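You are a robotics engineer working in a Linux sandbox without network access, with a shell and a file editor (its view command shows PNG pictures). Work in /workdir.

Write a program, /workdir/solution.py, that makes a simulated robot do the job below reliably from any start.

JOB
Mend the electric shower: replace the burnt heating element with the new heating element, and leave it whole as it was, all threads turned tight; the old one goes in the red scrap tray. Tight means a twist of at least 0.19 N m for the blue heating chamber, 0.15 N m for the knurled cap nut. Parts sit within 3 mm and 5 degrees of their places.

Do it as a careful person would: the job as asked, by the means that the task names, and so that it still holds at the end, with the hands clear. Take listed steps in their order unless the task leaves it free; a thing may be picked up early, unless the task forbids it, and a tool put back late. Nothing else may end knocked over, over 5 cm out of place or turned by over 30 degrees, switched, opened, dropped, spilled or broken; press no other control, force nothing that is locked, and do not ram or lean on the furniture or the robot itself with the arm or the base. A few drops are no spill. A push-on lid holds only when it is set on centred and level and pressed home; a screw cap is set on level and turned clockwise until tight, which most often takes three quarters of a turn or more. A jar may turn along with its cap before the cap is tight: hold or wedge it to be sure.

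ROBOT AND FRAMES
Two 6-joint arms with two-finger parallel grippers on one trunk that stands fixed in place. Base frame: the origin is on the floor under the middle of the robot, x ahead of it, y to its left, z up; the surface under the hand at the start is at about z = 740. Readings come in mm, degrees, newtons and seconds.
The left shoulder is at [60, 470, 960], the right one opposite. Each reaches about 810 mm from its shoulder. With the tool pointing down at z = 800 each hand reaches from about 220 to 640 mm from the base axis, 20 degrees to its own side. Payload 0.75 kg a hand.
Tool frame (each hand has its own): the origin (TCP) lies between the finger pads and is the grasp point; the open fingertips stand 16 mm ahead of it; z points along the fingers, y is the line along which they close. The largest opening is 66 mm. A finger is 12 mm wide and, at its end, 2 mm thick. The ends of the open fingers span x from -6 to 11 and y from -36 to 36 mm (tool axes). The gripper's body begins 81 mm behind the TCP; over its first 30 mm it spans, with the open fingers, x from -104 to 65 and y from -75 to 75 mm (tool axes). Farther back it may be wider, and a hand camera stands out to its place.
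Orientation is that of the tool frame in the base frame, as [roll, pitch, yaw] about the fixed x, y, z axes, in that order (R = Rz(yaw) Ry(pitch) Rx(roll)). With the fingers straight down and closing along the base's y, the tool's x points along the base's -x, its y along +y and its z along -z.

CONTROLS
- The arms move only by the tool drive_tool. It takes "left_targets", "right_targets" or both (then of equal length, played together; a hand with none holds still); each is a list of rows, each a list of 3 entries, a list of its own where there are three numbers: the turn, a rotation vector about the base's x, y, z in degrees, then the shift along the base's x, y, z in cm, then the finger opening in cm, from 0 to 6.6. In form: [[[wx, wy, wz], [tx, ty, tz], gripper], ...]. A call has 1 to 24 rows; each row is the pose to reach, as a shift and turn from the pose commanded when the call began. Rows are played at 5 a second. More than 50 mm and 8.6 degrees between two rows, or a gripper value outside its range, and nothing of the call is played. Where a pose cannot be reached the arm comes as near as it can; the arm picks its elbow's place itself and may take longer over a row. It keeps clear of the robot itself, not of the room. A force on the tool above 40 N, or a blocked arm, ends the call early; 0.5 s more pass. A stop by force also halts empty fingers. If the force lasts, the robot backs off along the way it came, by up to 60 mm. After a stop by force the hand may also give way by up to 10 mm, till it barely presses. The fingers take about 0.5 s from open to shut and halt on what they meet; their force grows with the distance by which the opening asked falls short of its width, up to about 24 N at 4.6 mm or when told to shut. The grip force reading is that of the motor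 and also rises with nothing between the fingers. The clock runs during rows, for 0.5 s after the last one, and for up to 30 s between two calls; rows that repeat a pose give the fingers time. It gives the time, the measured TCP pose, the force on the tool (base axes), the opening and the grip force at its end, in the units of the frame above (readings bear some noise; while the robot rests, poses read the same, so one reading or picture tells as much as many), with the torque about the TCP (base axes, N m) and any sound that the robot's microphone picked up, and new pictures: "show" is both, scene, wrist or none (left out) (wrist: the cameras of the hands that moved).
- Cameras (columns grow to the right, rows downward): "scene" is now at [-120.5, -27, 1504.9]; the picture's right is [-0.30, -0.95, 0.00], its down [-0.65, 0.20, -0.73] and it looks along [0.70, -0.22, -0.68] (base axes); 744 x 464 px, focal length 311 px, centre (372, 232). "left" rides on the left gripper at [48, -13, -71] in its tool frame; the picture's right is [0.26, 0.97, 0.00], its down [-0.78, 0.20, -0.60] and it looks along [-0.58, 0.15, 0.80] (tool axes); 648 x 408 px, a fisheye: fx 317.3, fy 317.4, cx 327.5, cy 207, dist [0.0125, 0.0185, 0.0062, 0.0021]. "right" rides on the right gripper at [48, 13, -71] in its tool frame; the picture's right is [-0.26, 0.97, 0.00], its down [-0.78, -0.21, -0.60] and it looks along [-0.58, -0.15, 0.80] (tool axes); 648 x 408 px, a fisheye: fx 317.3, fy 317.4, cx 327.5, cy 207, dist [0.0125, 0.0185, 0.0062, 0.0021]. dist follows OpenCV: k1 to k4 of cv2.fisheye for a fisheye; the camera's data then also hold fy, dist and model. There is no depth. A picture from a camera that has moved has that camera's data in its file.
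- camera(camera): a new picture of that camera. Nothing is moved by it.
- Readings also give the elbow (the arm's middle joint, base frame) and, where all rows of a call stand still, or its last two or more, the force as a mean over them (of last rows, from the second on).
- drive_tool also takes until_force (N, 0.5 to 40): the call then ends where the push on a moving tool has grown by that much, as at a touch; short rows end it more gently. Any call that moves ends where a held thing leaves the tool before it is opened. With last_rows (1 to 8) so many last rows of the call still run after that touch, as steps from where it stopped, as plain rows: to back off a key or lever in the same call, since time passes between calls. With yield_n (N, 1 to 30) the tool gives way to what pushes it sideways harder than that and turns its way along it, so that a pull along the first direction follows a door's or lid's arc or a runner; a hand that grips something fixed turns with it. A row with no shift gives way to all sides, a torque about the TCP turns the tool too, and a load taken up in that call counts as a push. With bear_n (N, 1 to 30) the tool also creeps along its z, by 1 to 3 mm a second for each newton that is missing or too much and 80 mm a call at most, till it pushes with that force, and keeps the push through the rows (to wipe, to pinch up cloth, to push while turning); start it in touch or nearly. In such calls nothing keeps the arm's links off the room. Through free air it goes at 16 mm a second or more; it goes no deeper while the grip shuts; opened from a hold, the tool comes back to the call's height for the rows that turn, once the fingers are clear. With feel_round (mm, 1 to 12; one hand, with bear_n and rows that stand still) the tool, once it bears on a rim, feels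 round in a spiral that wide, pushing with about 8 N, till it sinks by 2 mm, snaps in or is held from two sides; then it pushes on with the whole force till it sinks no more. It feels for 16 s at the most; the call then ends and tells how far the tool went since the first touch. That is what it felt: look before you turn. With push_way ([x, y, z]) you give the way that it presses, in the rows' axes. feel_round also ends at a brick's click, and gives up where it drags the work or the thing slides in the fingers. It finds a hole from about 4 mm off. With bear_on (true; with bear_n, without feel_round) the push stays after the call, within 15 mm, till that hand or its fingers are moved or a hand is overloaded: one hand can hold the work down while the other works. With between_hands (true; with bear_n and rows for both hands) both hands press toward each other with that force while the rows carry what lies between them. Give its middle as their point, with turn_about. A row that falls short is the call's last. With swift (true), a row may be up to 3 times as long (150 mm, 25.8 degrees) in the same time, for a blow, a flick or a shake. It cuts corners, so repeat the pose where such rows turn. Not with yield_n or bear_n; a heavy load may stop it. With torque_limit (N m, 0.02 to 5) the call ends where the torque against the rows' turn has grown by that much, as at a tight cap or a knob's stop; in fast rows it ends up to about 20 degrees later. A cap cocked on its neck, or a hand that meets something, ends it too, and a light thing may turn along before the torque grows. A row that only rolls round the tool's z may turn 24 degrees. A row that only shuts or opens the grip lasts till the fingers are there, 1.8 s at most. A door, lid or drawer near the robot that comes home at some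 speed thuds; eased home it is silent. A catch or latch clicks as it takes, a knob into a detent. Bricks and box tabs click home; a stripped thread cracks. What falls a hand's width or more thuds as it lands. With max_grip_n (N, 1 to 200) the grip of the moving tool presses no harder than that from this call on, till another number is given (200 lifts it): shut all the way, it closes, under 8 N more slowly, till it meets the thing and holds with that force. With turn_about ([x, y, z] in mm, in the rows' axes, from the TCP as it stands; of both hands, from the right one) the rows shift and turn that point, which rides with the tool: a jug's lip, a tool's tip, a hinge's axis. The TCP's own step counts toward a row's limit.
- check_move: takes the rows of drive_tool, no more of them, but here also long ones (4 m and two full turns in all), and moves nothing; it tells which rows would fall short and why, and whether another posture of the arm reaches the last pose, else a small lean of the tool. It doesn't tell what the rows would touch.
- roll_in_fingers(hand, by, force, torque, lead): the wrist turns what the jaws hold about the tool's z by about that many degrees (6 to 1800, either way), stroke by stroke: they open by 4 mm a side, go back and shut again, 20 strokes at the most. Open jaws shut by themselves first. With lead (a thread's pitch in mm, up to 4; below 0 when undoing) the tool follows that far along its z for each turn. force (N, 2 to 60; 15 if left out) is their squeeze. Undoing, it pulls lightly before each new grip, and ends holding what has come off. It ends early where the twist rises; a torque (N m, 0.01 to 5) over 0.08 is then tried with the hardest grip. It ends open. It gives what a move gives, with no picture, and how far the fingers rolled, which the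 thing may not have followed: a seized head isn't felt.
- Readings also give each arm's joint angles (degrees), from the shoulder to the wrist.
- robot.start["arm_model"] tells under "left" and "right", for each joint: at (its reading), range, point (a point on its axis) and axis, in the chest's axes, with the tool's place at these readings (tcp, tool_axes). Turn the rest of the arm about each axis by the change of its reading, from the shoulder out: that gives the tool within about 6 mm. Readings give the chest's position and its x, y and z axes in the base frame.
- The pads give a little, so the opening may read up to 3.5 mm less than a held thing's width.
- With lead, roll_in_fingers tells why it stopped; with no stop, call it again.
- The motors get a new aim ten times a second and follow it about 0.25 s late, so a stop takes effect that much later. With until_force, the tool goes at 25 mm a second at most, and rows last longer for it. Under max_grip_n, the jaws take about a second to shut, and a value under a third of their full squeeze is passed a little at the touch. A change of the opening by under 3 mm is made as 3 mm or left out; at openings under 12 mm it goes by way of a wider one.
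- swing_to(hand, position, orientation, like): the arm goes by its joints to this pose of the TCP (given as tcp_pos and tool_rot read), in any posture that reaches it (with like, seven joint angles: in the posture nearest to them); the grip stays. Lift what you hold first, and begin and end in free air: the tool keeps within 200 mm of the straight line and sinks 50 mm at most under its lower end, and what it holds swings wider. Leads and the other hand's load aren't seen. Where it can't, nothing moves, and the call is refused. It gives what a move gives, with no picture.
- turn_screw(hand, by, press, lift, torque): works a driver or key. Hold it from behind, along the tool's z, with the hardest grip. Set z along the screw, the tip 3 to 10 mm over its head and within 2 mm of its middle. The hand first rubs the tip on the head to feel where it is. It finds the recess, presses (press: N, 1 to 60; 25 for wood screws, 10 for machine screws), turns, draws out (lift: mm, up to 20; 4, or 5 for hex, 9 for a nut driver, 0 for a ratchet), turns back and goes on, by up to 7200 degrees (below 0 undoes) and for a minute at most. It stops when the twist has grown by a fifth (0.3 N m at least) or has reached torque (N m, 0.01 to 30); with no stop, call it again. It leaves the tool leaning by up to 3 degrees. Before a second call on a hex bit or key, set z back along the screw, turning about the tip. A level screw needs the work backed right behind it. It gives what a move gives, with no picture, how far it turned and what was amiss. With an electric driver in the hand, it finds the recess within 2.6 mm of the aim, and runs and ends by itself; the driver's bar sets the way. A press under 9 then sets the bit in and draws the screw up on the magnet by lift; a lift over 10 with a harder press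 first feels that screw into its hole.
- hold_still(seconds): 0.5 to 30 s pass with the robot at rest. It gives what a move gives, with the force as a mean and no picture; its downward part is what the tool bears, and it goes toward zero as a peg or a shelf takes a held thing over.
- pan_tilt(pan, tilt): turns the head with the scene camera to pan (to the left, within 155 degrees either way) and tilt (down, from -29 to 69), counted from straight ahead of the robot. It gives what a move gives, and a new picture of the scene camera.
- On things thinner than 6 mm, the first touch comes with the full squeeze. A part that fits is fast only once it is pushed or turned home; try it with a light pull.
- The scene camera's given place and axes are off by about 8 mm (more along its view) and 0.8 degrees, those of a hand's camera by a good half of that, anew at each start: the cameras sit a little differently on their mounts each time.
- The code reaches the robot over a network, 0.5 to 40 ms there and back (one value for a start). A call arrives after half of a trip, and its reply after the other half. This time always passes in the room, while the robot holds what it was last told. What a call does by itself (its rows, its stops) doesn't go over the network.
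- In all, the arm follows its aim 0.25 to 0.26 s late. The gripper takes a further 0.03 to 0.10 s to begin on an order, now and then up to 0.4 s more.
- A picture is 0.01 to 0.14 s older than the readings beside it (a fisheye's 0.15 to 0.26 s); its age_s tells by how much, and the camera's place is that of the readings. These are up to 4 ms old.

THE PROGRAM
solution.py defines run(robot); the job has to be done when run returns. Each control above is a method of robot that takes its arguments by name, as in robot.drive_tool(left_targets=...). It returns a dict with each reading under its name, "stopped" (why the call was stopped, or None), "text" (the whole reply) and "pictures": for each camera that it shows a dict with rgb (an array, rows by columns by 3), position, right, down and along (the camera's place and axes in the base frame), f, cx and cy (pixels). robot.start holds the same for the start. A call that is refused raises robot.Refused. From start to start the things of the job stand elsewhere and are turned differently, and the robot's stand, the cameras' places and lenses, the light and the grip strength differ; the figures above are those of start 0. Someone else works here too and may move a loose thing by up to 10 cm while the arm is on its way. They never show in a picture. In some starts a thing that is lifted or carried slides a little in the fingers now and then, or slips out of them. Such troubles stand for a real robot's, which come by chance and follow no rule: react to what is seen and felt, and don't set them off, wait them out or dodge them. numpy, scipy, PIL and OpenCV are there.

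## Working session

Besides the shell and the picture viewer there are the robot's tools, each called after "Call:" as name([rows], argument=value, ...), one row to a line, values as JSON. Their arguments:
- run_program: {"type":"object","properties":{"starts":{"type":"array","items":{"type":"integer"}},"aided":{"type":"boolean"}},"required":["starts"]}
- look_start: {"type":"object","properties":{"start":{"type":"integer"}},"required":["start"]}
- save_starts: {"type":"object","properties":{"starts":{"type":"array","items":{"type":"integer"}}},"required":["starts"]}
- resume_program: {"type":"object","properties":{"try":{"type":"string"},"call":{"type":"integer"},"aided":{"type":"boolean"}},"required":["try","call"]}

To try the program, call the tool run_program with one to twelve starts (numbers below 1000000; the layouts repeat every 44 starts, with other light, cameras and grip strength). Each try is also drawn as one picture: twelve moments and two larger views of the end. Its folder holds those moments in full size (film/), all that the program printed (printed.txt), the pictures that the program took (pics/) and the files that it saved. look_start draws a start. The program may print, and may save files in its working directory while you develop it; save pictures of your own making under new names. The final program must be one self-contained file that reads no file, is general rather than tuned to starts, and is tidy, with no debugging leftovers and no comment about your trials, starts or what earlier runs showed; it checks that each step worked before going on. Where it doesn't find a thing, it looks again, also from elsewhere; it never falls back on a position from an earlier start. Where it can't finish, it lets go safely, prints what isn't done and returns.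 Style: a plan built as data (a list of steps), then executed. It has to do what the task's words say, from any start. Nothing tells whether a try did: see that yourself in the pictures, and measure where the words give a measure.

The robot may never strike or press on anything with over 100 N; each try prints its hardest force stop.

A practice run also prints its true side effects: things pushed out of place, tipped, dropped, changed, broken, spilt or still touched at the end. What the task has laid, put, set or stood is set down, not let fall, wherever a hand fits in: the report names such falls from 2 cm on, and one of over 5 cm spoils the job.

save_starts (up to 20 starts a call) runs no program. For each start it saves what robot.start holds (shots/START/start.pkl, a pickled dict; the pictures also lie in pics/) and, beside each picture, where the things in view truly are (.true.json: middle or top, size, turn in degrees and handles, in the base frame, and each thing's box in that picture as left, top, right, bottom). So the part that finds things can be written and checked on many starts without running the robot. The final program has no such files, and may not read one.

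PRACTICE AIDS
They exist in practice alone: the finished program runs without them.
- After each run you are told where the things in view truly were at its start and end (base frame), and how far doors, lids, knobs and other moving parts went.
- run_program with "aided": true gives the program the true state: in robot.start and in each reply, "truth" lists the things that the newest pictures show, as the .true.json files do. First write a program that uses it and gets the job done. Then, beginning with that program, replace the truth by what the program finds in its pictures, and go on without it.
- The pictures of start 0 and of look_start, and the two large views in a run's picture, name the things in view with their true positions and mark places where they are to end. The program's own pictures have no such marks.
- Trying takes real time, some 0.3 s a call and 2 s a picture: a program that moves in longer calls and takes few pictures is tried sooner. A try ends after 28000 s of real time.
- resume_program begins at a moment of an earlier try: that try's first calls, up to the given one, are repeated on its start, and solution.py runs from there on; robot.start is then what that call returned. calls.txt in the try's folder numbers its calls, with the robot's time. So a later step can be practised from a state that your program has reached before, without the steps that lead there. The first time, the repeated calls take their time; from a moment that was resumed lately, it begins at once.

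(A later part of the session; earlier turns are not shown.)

```bash
cd /workdir && cat src/e_bench.py src/f_parts.py
```

```text
# ---------------------------------------------------------------- the bench, as the head camera shows it

CELL = 2.0
CORNER = np.array([120.0, -600.0])
CELLS = CORNER + CELL * np.moveaxis(np.mgrid[:380, :650], 0, -1)
PLATFORM = ((187.0, 800.0, 0.0, 900.0),)
PLATFORM_SEEN = ((172.0, 800.0, 880.0, 890.0),)
RED = np.array([1.0, -1.7, 0.7], np.float32)


def on_cells(height):
    return np.dstack([CELLS, np.full(CELLS.shape[:2], height)])


def plan_view(view, height):
    """A picture's tones laid out on a level, and where it shows that level at all."""
    pixels = view.pixels(on_cells(height))
    return sample(view.tones, pixels), view.shows(pixels)


def cell_of(points):
    index = np.round((np.asarray(points)[..., :2] - CORNER) / CELL).astype(int)
    return tuple(np.moveaxis(np.clip(index, 0, np.array(CELLS.shape[:2]) - 1), -1, 0))


def depth_of(mask):
    """How far each cell lies inside a mask."""
    return CELL * np.minimum(cv2.distanceTransform(mask.astype(np.uint8), cv2.DIST_L2, 5), 999)


def mean_over(image, inner, outer, shift=(0, 0)):
    """Mean of a plan view over a ring round each cell."""
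    half = int(outer / CELL) + 1
    radii = CELL * np.hypot(*np.mgrid[-half:half + 1, -half:half + 1])
    ring = ((radii >= inner) & (radii <= outer)).astype(np.float32)
    means = cv2.filter2D(image.astype(np.float32), -1, ring / ring.sum())
    return np.roll(means, np.round(-np.array(shift) / CELL).astype(int), (0, 1))


def peaks_of(score, least, apart):
    """Places of the local maxima of a plan view, the highest first."""
    tops = (score == ndimage.maximum_filter(score, int(apart / CELL))) & (score > least)
    return CELLS[tops][np.argsort(-score[tops])]


def find_shower(view):
    """Pose of the shower's board: a light plate over a dark base, on a square board."""
    light, shown = plan_view(view, HOLES_HIGH - 3)
    light, low = light.mean(2), plan_view(view, BENCH + 22)[0].mean(2)
    plate = mean_over(light, 25, 52)
    spread = np.sqrt(np.maximum(mean_over(light ** 2, 25, 52) - plate ** 2, 0))
    base = np.mean([mean_over(low, 0, 3, 53 * level(angle)[:2]) for angle in range(150, 211, 15)], axis=0)
    within_reach = (norm(CELLS - shoulder("left")[:2], axis=2) < 660) & (CELLS[..., 0] > 220) & (depth_of(shown) > 70)
    score = (plate - 0.5 * base - 2 * spread - 0.5 * mean_over(light, 66, 78)) * within_reach
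    shape = BASE + ((60.0, 0, 81.0, 99.0),)
    fits = [fit_outline(view, shape, search_outline(view, shape, [frame(rot_z(yaw), np.r_[place, BENCH])
                                                                  for yaw in range(0, 90, 6)], 12, 2.5)[0],
                        [4, 4, 0, 0, 0, 4], (2.5, 2, 1.5)) for place in peaks_of(score, 0.1, 80)[:3]]
    quality, pose = max(fits, key=lambda fit: fit[0], default=(0, None))
    print("shower", [(round(q, 2), p[:2, 3], round(float(score[cell_of(p[:, 3])]), 2)) for q, p in fits])  # DEBUG
    return pose if quality > 0.5 else None


def is_red(tones):
    return (tones @ RED > 0.17) & (tones[..., 0] - tones[..., 1] > 0.24)


def find_tray(view):
    """Pose of the red tray, or None. Black (the robot) counts neither for it nor against it."""
    tones, shown = plan_view(view, BENCH + 14)
    known = shown & (tones.mean(2) > 4.25)
    red = is_red(tones) & shown
    votes = np.where(red, 1.0, -1.0 * known).astype(np.float32)
    offsets = CELL * np.moveaxis(np.mgrid[-45:46, -45:46], 0, -1)
    best = (-1.0, None)
    for yaw in range(0, 180, 5):
        outside = (np.abs(offsets @ rot_z(yaw)[:2, :2]) - TRAY[0][:2]).max(-1)
        inside, round_ = (outside < 0).astype(np.float32), ((outside > 3) & (outside < 12)).astype(np.float32)
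        score = (cv2.filter2D(votes, -1, inside) - cv2.filter2D(red.astype(np.float32), -1, round_)) / inside.sum()
        if score.max() > best[0]:
            best = (score.max(), frame(rot_z(yaw), np.r_[CELLS.reshape(-1, 2)[score.argmax()], BENCH]))
    print("tray", round(float(best[0]), 2), best[1][:2, 3], heading(best[1][:, 0]))  # DEBUG
    if best[0] < 0.3:
        return None
    guesses = [best[1] @ frame(rot_z(yaw)) for yaw in (0, -3, 3, -6, 6)]
    return search_outline(view, TRAY_RIM, guesses, 16, 2)[0]


class Thing:
    def __init__(self, name, shape, pose=None, hollow=None):
        self.name, self.shape, self.pose, self.hollow = name, shape, pose, hollow

    def distance(self, points):
        local = (points - self.pose[:3, 3]) @ self.pose[:3, :3]
        outside = distance_to(self.shape, local)
        return np.maximum(outside, -distance_to(self.hollow, local)) if self.hollow else outside

    def shadow(self, view):
        """The cells of the bench that it hides from a camera."""
        mask, eye = np.zeros(CELLS.shape[:2], np.uint8), view.pose[:3, 3]
        for layer in self.shape:
            rays = carry(self.pose, rims([layer], 24)) - eye
            corners = (eye + rays * (BENCH - eye[2]) / rays[:, 2:])[:, :2]
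            cv2.fillConvexPoly(mask, cv2.convexHull(np.round((corners - CORNER) / CELL).astype(np.int32)[:, ::-1]), 1)
        return mask > 0


class Bench:
    """Known things with their shapes, and a map of what is bare bench and what may stand on the rest."""

    def __init__(self, things):
        self.things = things + [Thing("platform", PLATFORM, np.eye(4))]
        self.bare = self.odd = self.hidden = self.tones = None
        self.heights = np.zeros(CELLS.shape[:2])

    def standing(self, but=()):
        return [thing for thing in self.things if thing.pose is not None and thing not in but]

    def read(self, view):
        """Sort the cells into bare, hidden by known things, and odd; odd ones get a cautious height."""
        tones, shown = plan_view(view, BENCH)
        things = np.any([thing.shadow(view) for thing in self.standing()[:-1]], axis=0)
        away = depth_of(~things)
        self.hidden = (away < 7) | Thing("", PLATFORM_SEEN, np.eye(4)).shadow(view)
        near = (away > 10) & (away < 40) & shown & ~self.hidden
        near &= tones @ RED > np.percentile(tones[near] @ RED, 30)
        self.tones = tones = tones - np.median(tones[near], axis=0)
        light = tones.mean(2)
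        edge = norm(np.hypot(*np.gradient(tones, axis=(0, 1))), axis=2) > 0.075
        plain = ((np.abs(tones @ RED) < 0.045) & (np.abs(tones[..., 1] - tones[..., 2]) < 0.07)
                 & (light > -0.7) & (light < 0.35) & ~edge & shown & ~self.hidden)
        labels, count = ndimage.label(~plain & ~self.hidden)
        area, edges = (np.bincount(labels.ravel(), weights) * CELL ** 2 for weights in (None, edge.ravel()))
        plain |= ((area < 5000) & (edges < 300))[labels] & (labels > 0)
        labels, count = ndimage.label(depth_of(plain) > 3)
        touching = np.bincount(labels[near], minlength=count + 1) > 30
        self.bare = depth_of(~(touching[labels] & (labels > 0))) < 5
        self.odd = ~self.bare & ~self.hidden
        self.heights = self.heights_of(depth_of(depth_of(self.odd) <= 3) < 5, self.bare | things, view.pose[:3, 3])

    def heights_of(self, solid, bench, eye):
        """A thing on the bench is no taller than the patch that it hides from the camera allows."""
        def seen_at(height):
            return cell_of(eye[:2] + (CELLS - eye[:2]) * (eye[2] - BENCH) / (eye[2] - BENCH - height))

        rising = solid & np.any([bench[seen_at(-depth)] for depth in np.geomspace(10, 1000, 20)], axis=0)
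        heights = 15.0 * rising
        for height in range(10, 261, 10):
            rising = rising & solid[seen_at(height)]
            heights += 10 * rising
        least = solid * np.minimum(15 + 1.5 * depth_of(~self.bare), 55)
        return np.max([heights, least, ndimage.maximum_filter(heights, 13) - 80], axis=0)

    def room(self, points, but=()):
        """Distance from each point to the nearest thing."""
        height = self.heights[cell_of(points)]
        return np.min([np.where(height > 0, 0.7 * (points[:, 2] - BENCH - height), 99)]
                      + [thing.distance(points) for thing in self.standing(but)], 0)

    def forget(self, place, radius):
        """An odd patch has turned out to be a known thing."""
        self.heights[norm(CELLS - place[:2], axis=2) < radius] = 0

    def spots(self, radius, near, but):
        """Free places for a thing of this radius, each with a cost: roomy ones near a place come cheap."""
        places = on_cells(BENCH)[::9, ::9][self.bare[::9, ::9]]
        room = np.min([depth_of(self.bare)[cell_of(places)]]
                      + [self.room(places + height * UP, but) for height in (5, 50)], axis=0) - radius
        costs = norm(places - near, axis=1) / 15 + 0.7 * np.maximum(0, 40 - room)
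        return list(zip(costs[room > 8], places[room > 8]))

    def patches(self, radius, tone, near):
        """Places of odd patches of about this size, the likeliest by tone and nearness first."""
        amount = mean_over(self.odd, 0, radius)
        places = peaks_of(amount - mean_over(self.odd, radius + 4, radius + 12), 0.15, 2 * radius)
        tones = mean_over(self.tones * self.odd[..., None], 0, radius)[cell_of(places)] / amount[cell_of(places)][:, None]
        costs = (norm((tones - tone) * [1, 1, 1], axis=1) + 4 * np.abs((tones - tone) @ RED)
                 + norm(places - near[:2], axis=1) / 500 + 1 - mean_over(self.bare, radius + 6, radius + 20)[cell_of(places)])
        print("patches", [(p, round(float(c), 2), t) for c, p, t in sorted(zip(costs, places, tones), key=lambda x: x[0])[:3]])  # DEBUG
        return [np.r_[place, BENCH] for place in places[np.argsort(costs)]]


# ---------------------------------------------------------------- the parts and the ways to grip them

# The tool's pose is given in the part's frame. A low grip is taken with the finger ends on the bench.
Grip = namedtuple("Grip", "cost tool opening width low")


class Part(Thing):
    """A part of the shower. Heights count from its foot; `seat` is that foot's height over the bench.

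    Coming down, it meets its counterpart `meets` over the seat; `tone` is its colour against the bench's."""

    rests = (np.eye(3),)
    yaws = (0,)
    off_centre = 0.0
    mark, spread = frame(place=(0, 0, 20.0)), (0.7, 0.7, 1.2, 3, 3, 1.5)
    pitch = turns = 0

    def __init__(self, name, shape, seat, meets, grip, width, tone, edges=None):
        super().__init__(name, shape)
        self.seat, self.meets, self.grip, self.width, self.tone = seat, meets, grip, width, np.array(tone)
        self.edges, self.length = edges or shape, shape[-1][3]
        self.radius = max(np.hypot(a, b) for a, b, _, _ in shape)
        self.bulk = np.vstack([rims(shape), rims(shape, 6) * [0.5, 0.5, 1]])
        self.fitted, self.hold, self.last_seen = False, None, None

    @property
    def upright(self):
        return self.pose[2, 2] > 0.9

    def middle(self, pose=None):
        return carry(self.pose if pose is None else pose, [0, 0, self.length / 2])

    def rested(self, axes, place):
        """Its pose with these axes when it rests on a level, its middle over a place on that level."""
        foot = place - axes[:, 2] * self.length / 2
        return frame(axes, np.r_[foot[:2], place[2] - (rims(self.shape, 24) @ axes[2]).min()])

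    def swung(self, yaw):
        """Its pose, turned about the vertical through its middle."""
        return frame(rot_z(yaw), self.middle() - rot_z(yaw) @ self.middle()) @ self.pose

    def rest_poses(self, place):
        return [self.rested(rot_z(yaw) @ axes, place) for axes in self.rests
                for yaw in (self.yaws if axes[2, 2] > 0.9 else range(0, 360, 12))]

    def sight(self, view, guesses, reach, play):
        """The pose near one of the guesses that a view bears out, or None."""
        near = search_outline(view, self.edges, guesses, reach) if reach else guesses
        fits = [fit_outline(view, self.edges, pose, play) + (pose,) for pose in near[:4]]
        quality, pose, guess = max(fits, key=lambda fit: fit[0], default=(0, None, None))
        print("   sight", self.name, [round(fit[0], 2) for fit in fits], desc(pose))  # DEBUG
        return (pose, guess) if quality > 0.42 else (None, None)

    def sight_at_rest(self, view, guesses, reach, tilt):
        """The same for a part that rests: its attitude is that of the guess, turned about the vertical."""
        pose, guess = self.sight(view, guesses, reach, [3, 3, 1 + 2 * tilt, tilt, tilt, 8])
        if pose is None:
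            return None
        axes = rot_z(turn_of(pose[:3, :3] @ guess[:3, :3].T)[2]) @ guess[:3, :3]
        return frame(axes, self.middle(pose) - axes[:, 2] * self.length / 2)

    def top_grips(self, leans=(0,)):
        return [Grip(0.35 * lean + 3 * self.off_centre * abs(level(yaw)[0]),
                     aim([0, 0, self.grip], yaw, lean) @ frame(place=(-self.off_centre, 0, 0)),
                     min(self.width + 20, OPEN), self.width, False) for lean in leans for yaw in range(0, 360, 15)]

    def low_grip(self, cost, at, opening, width, lean, side=0, roll=0, swing=0):
        """Grip of the lying part at a point of its axis, the tool leaning toward its foot unless swung round."""
        yaw, point = heading(-self.pose[:, 2]) + swing, carry(self.pose, [0, 0, at])
        axes = turn(side * level(yaw)) @ aim(point, yaw, lean, roll)[:3, :3]
        tool = frame(axes, point - 2.5 * axes[:, 0])
        sunk = carry(self.pose, self.bulk)[:, 2].min() - carry(tool, hand_points(opening)[:8, :3])[:, 2].min()
        return Grip(cost + 0.8 * abs(side), inv(self.pose) @ shifted(tool, axes[:, 2] * sunk / axes[2, 2]), opening, width, True)


class Screwed(Part):
    def __init__(self, *details, pitch, turns, tight, **more):
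        super().__init__(*details, **more)
        self.pitch, self.turns, self.tight = pitch, turns, tight


class Plate(Part):
    mark, spread = frame(place=(0, 0, 24.0)), (0.3, 0.3, 0.3, 0.15, 0.15, 0.1)

    def sight(self, view, guesses, reach, play):
        """The plate is known by its holes, which repeat every 60 degrees."""
        guess = guesses[0]
        holes = find_plate(view, (guess @ self.mark)[:3, 3], reach + 10)
        if holes is None:
            return None, None
        yaw = heading(guess[:, 0]) - heading(holes[:, 0])
        print("   sight", self.name, desc(holes @ frame(rot_z(yaw - wrap(yaw, 60))) @ inv(self.mark)))  # DEBUG
        return holes @ frame(rot_z(yaw - wrap(yaw, 60))) @ inv(self.mark), guess


class Element(Part):
    rests = (rot_y(88.7) @ rot_z(90), np.eye(3), rot_y(96.4))
    yaws = range(0, 180, 12)
    off_centre = 2.0

    def flat_grips(self):
        """Across the coil, or end to end."""
        leans = [(lean, roll) for lean in (0, -15, 15, -30, 30, -40, 40) for roll in (0, 180)]
        return ([self.low_grip(0.3 * abs(lean) + (36 - opening) / 2, 27 + 0.14 * abs(lean), opening, 16, lean, side, roll)
                 for lean, roll in leans for side in (0, -12, 12) for opening in (36.0, 26.0)]
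                + [self.low_grip(0.3 * abs(lean) + 10, 23, OPEN, 45, lean, 0, roll, 90) for lean, roll in leans])

    def slanted_grips(self):
        """At the knob and half way round, so that the other half stands the element up."""
        return [self.low_grip(0.4 * (45 - lean), 40.5, 38.0, 17, lean) for lean in (45, 41)]
```

```bash
cd /workdir && cat src/g_hands.py
```

```text
# ---------------------------------------------------------------- finding, taking and setting down

# A way to move a part: by which arm and grips, to which (cost, pose) goals, and what each goal costs later on.
Route = namedtuple("Route", "cost arm grips goals later", defaults=(None,))
HOVER = 30.0


class Hands:
    """Both arms at the bench, with what is known of the things on it."""

    def __init__(self, robot, parts):
        self.robot = robot
        self.left, self.right = self.arms = Arm(robot, "left"), Arm(robot, "right")
        self.base, self.tray = Thing("shower", BASE, hollow=HOLLOW), Thing("tray", TRAY)
        self.bench = Bench([self.base, self.tray] + parts)
        self.scene_shift = np.zeros(3)

    # ---- planning

    def room(self, arm, joints, opening, but=()):
        """Least spare room round the hand, and least height of the hand over the bench (finger ends aside)."""
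        points, needs = arm.body(joints, opening)
        return (self.bench.room(points, but) - needs).min(), (points[24:, 2] - needs[24:]).min() - BENCH

    def rate(self, arm, tool, opening, but=(), back=HOVER * UP):
        """Cost of going to a pose by way of a hover; infinite if either cannot be had."""
        postures = [arm.solve(pose) for pose in (tool, shifted(tool, back))]
        if any(joints is None or strain(joints) == np.inf for joints in postures):
            return np.inf
        room, height = self.room(arm, postures[0], opening, but)
        if min(room, height) >= 0:
            room = min(room, self.room(arm, postures[1], opening, but)[0])
        return np.inf if min(room, height) < 0 else strain(postures[0]) + 2 * max(0, 10 - room) + max(0, 10 - height)

    def rate_grip(self, arm, part, pose, grip):
        tool = pose @ grip.tool
        return grip.cost + self.rate(arm, tool, grip.opening, [part], -HOVER * tool[:3, 2])

    def best_goal(self, route, part, hold, opening):
        """The cheapest goal of a route for a part that is held so; (infinity, None) if there is none."""
        best, but = (np.inf, None), [part, self.tray] if route.later == self.in_tray else [part]
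        for cost, pose in sorted(route.goals, key=lambda goal: goal[0]):
            if cost + 10 > best[0]:
                break
            cost += self.rate(route.arm, pose @ inv(hold), opening, but)
            if cost < best[0] and route.later:
                cost += route.later(pose)
            if cost < best[0]:
                best = (cost, pose)
        return best

    def in_tray(self, pose):
        return 0.0

    def choose(self, part, routes):
        """The cheapest route and grip by which a part gets from where it is to a goal, or (None, None)."""
        best = (np.inf, None, None)
        for route in routes:
            least, failed = min((cost for cost, _ in route.goals), default=np.inf), set()
            for cost, grip in sorted(((route.cost + self.rate_grip(route.arm, part, part.pose, grip), grip)
                                      for grip in route.grips), key=lambda option: option[0]):
                attitude = tuple(np.round((route.goals[0][1] @ grip.tool)[2, :3], 1)) if route.goals else ()
                if cost + 8 >= best[0] or least == np.inf:
                    break
                if attitude in failed:
                    continue
                cost += self.best_goal(route, part, inv(grip.tool), grip.opening)[0] - least
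                if len(route.goals) > 2:
                    failed.add(attitude)
                if cost < best[0]:
                    best = (cost, route, grip)
        print("   choose", part.name, round(best[0], 1), best[1] and (best[1].arm.hand, best[1].cost, desc(part.pose @ best[2].tool), best[2].opening))  # DEBUG
        return best[1:]

    def placings(self, part, axes, spots=None):
        """Goals that rest a part in an attitude on free spots, turned any way."""
        if spots is None:
            spots = self.bench.spots(part.radius if axes[2, 2] > 0.9 else part.length / 2 + 5, self.base.pose[:3, 3], [part])
        poses = [part.rested(rot_z(yaw) @ axes, np.zeros(3)) for yaw in range(0, 360, 20)]
        return [(cost, shifted(pose, spot)) for cost, spot in spots for pose in poses]

    def cheapest_grip(self, arm, part, grips):
        """Tells for a goal what taking the part up from there would cost."""
        return lambda pose: min(self.rate_grip(arm, part, pose, grip) for grip in grips)

    # ---- moving

    def check(self, arm):
        """Raise Trouble if the last move was stopped or the hand has lost its load."""
        stopped, part = arm.stopped, arm.load
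        if stopped:
            arm.relax()
        if part and arm.width < 6:
            part.last_seen, arm.load = arm.pose[:3, 3], None
            raise Trouble(f"the {part.name} slipped from the fingers")
        if stopped:
            raise Trouble(f"the {arm.hand} arm was {stopped}")

    def travel(self, arm, goal):
        """Go up as far as needed to clear everything, across, and down to a pose."""
        end = arm.solve(goal)
        if end is None:
            raise Trouble(f"the {arm.hand} arm cannot reach {goal[:3, 3].round()}")

        def clear(joints):
            room = self.room(arm, joints, arm.width // 6 * 6 + 6)[0]
            points = carry(arm.pose_at(joints), hand_points(OPEN)[:8, :3])
            if arm.load:
                points = np.vstack([points, carry(arm.pose_at(joints) @ arm.load.hold, arm.load.bulk)])
                room = min(room, self.bench.room(points[8:]).min())
            return min(room, points[:, 2].min() - BENCH) > 16

        for height in np.arange(min(arm.pose[2, 3], goal[2, 3]), 1100, 20):
            up, down = arm.upward(arm.joints, height), arm.upward(end, height)[::-1]
            across = arm.across(up[-1], down[0])
            if all(map(clear, np.linspace(up[-1], down[0], 2 * len(across)))):
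                break
        arm.follow((up + across[1:] + down[1:])[1:])
        self.check(arm)
        if norm(gap(arm.pose, goal)[:3]) > 4:
            arm.move(goal)
            self.check(arm)
        if norm(gap(arm.pose, goal)[:3]) > 25:
            raise Trouble(f"the {arm.hand} arm is held up on its way")

    def park(self, arm):
        pose = arm.facing(shoulder(arm.hand) + [260, 0, 120])
        if norm(gap(arm.pose, pose)[:3]) > 20:
            self.travel(arm, pose)

    def reach_out(self, arm, goal):
        self.park(self.right if arm is self.left else self.left)
        self.travel(arm, goal)

    # ---- looking

    def scene(self, reply):
        view = View(reply["pictures"]["scene"])
        view.pose = shifted(view.given, self.scene_shift)
        keep(view)  # DEBUG
        return view

    def survey(self):
        """With both arms out of the way, find the tray anew and map the bench."""
        for arm in self.arms:
            self.park(arm)
        view = self.scene(self.robot.camera(camera="scene"))
        self.tray.pose = find_tray(view)
        self.bench.read(view)

    def view_of(self, place, but=()):
        """Bring a hand's camera near a place, with a clear line of sight; gives the arm and its picture."""
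        options = []
        for arm, lean, roll in product(self.arms, (0, 15, 30, 45), range(-135, 136, 45)):
            tool = arm.facing(place, roll, lean) @ frame(place=(25, 0, -95))
            cost = self.rate(arm, tool, OPEN, back=0 * UP) + 0.3 * lean + 15 * (arm is self.right)
            if cost < np.inf:
                sight_line = np.linspace(place + 5 * UP, (tool @ arm.mount)[:3, 3], 12)[3:]
                cost += 3 * max(0, 20 - self.bench.room(sight_line, but).min())
                options.append((cost + norm(turn_of(tool[:3, :3].T @ arm.pose[:3, :3])) / 30, arm, tool))
        if not options:
            return None, None
        _, arm, tool = min(options, key=lambda option: option[0])
        self.reach_out(arm, tool)
        arm.grip(OPEN)
        return arm, arm.look()

    def look_for(self, part, place, reach):
        """Look closely at a place; if the part rests there, note its pose."""
        arm, view = self.view_of(place + 8 * UP, [part])
        if arm is not None:
            part.pose = part.sight_at_rest(view, part.rest_poses(place), reach + 18 * (not arm.calibrated),
                                           1 if arm.calibrated else 3)
        return view if part.pose is not None else None

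    def find(self, part):
        """Find a loose part: at the patches that the head camera shows, then where things hide the bench from it."""
        self.survey()
        near = self.base.pose[:3, 3] if part.last_seen is None else part.last_seen
        radius = max(part.radius, part.length / 2)
        for place in self.bench.patches(radius, part.tone, near)[:3]:
            if self.look_for(part, place, 18):
                self.bench.forget(place, radius + 16)
                return
        hidden = on_cells(BENCH)[::25, ::25][(self.bench.hidden & (depth_of(~self.bench.bare) < 70))[::25, ::25]]
        for place in sorted(hidden[self.bench.room(hidden + 5 * UP) > 3], key=lambda place: norm(place - near))[:6]:
            if self.look_for(part, place, 36):
                return
        raise Trouble(f"the {part.name} is nowhere to be seen")

    def calibrate_on(self, arm, part):
        """Look at a resting part from several sides, and fit the errors of the arm and its camera to that."""
        sightings, resting = [], part.pose @ part.mark
        for height, roll, lean, side in ((95, 0, 0, 0), (80, -75, 0, 0), (80, 0, 0, 18), (80, 0, 15, 0), (80, 0, 0, -18),
                                         (80, 75, 0, 0), (70, 0, 0, 0), (120, 0, 25, 0), (120, 50, 0, 0), (120, -50, 0, 0)):
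            tool = arm.facing(resting[:3, 3] + height * UP, roll, lean)
            tool[:3, :3] = turn(side * level(heading(tool[:3, 3] - shoulder(arm.hand)))) @ tool[:3, :3]
            tool = arm.within_reach(tool)
            if len(sightings) < 7 and self.rate(arm, tool, OPEN, back=0 * UP) < np.inf:
                self.reach_out(arm, tool)
                view = arm.look()
                pose = part.sight(view, [resting @ inv(part.mark)], 24 if sightings else 36, [3, 3, 7, 3, 3, 8])[0]
                if pose is not None:
                    sightings.append((view, inv(view.pose) @ pose @ part.mark))
                if pose is not None and len(sightings) == 1:
                    seen = gap(resting, pose @ part.mark)
                    resting = frame(rot_z(seen[5]) @ resting[:3, :3], resting[:3, 3] + seen[:3] * [1, 1, 0])
        if len(sightings) < 4:
            raise Trouble(f"the {part.name} cannot be made out")
        part.pose = calibrate(arm, sightings, resting, part.spread) @ inv(part.mark)

    def measure_hold(self, arm):
        """See how the part lies in the fingers now; tells whether it could be seen."""
        part, view = arm.load, arm.look()
        self.check(arm)
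        guess = arm.pose @ part.hold
        pose = part.sight(view, [guess], 0, [2, 2, 2, 3, 3, 4])[0]
        if pose is None:
            pads = np.array([2.5, 0, 7])
            slid = [raised(arm.pose @ frame(rot_y(angle), pads - rot_y(angle) @ pads) @ part.hold, -drop)
                    for drop in (0, -3, 3, 6, 9) for angle in range(-90, 91, 6) if drop == 0 or abs(angle) < 20]
            pose = part.sight(view, slid, 6, [2, 2, 2, 3, 3, 4])[0]
        if pose is not None:
            print("   hold changed by", six_of(inv(arm.pose) @ pose @ inv(part.hold)))  # DEBUG
            part.hold = inv(arm.pose) @ pose
        return pose is not None

    # ---- taking and setting down

    def shut_on(self, arm, part, width):
        if abs(arm.grip(0) - width) > 5:
            raise Trouble(f"the fingers missed the {part.name}")

    def take_hold(self, arm, part):
        """The part has come loose and now goes with the hand."""
        part.hold, part.pose, part.fitted, arm.load = inv(arm.pose) @ part.pose, None, False, part

    def close_in(self, arm, part, grip):
        """Bring the open fingers round a part, looking at it again on the way, and shut them."""
        def tool(back=0.0):
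            return arm.within_reach(part.pose @ grip.tool @ frame(place=(0, 0, -back)))

        planned = part.middle()
        self.reach_out(arm, tool(HOVER))
        pose = part.sight_at_rest(arm.look(), [part.swung(yaw) for yaw in (0, -8, 8)[:len(part.yaws)]], 21, 1)
        if pose is None and not part.fitted:
            part.last_seen, part.pose = part.middle(), None
            raise Trouble(f"the {part.name} is not where it was")
        if pose is not None:
            part.pose = pose
        if norm(part.middle() - planned) > 4 and self.rate_grip(arm, part, part.pose, grip) == np.inf:
            raise Trouble(f"the {part.name} needs another grip")
        arm.grip(grip.opening)
        if grip.low:
            arm.move(raised(tool(), 10), step=12)
            arm.settle(raised(tool(), 10), 1.5, 3, 2)
            if not arm.lower(tool(), 1, 14) or arm.pose[2, 3] > tool()[2, 3] + 8:
                raise Trouble(f"the fingers did not get down beside the {part.name}")
        else:
            arm.move(tool(), step=5, until_force=12)
            self.check(arm)
            arm.settle(tool())
        self.shut_on(arm, part, grip.width)
        part.pose = shifted(part.pose, arm.pose[:3, 1] * (arm.pose[:3, 1] @ (arm.pose[:3, 3] - tool()[:3, 3])))
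        if grip.low:
            part.pose = raised(part.pose, arm.pose[2, 3] - tool()[2, 3])
        st(arm, "   gripped")  # DEBUG

    def let_go(self, arm, opening, pose):
        part, arm.load = arm.load, None
        arm.relax()
        arm.grip(opening)
        part.pose = pose

    def set_down(self, route, part, opening):
        """Carry the held part to the best goal of a route, lower it till it rests, and let go."""
        arm = route.arm
        for _ in range(3):
            goal = self.best_goal(route, part, part.hold, opening)[1]
            if goal is None:
                attitude = max(part.rests, key=lambda axes: abs(axes[2] @ (arm.pose @ part.hold)[2, :3]))
                route = Route(0, arm, (), self.placings(part, attitude))
                goal = self.best_goal(route, part, part.hold, opening)[1]
            if goal is None:
                raise Trouble(f"there is no room for the {part.name}")
            self.reach_out(arm, raised(goal @ inv(part.hold), HOVER))
            if route.later == self.in_tray:
                self.check_tray()
            planned = part.hold
            self.measure_hold(arm)
            if arm.solve(raised(goal @ inv(part.hold), 12)) is None or norm(gap(planned, part.hold)[3:]) < 8:
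                break
        tool = goal @ inv(part.hold)
        if arm.solve(tool) is None or arm.solve(raised(tool, 12)) is None:
            tool = goal @ inv(planned)
        arm.move(raised(tool, 12), step=12)
        self.check(arm)
        landed = arm.lower(tool, 1, 16)
        st(arm, f"   set down {tool[:3, 3]}")  # DEBUG
        if not landed or arm.pose[2, 3] > tool[2, 3] + 10 or arm.width < 6:
            self.check(arm)
            raise Trouble(f"the {part.name} did not come to rest")
        self.let_go(arm, opening, shifted(goal, (arm.pose[:3, 3] - tool[:3, 3]) * [1, 1, 0]))
        arm.move(arm.within_reach(raised(tool, HOVER + 5)), step=12)
        self.check(arm)

    def check_tray(self):
        """Make sure that no bench shows where the tray is thought to stand."""
        view = self.scene(self.robot.camera(camera="scene"))
        floor = carry(self.tray.pose, [(x, y, 14) for x in range(-48, 49, 8) for y in range(-30, 31, 6)])
        tones = sample(view.tones, view.pixels(floor))
        other = np.mean(~is_red(tones) & (tones.mean(1) > 4.6))
        print("   tray check", other, np.mean(is_red(tones)))  # DEBUG
        if other > 0.12:
            self.tray.pose = None
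            raise Trouble("the tray is not where it was")
```

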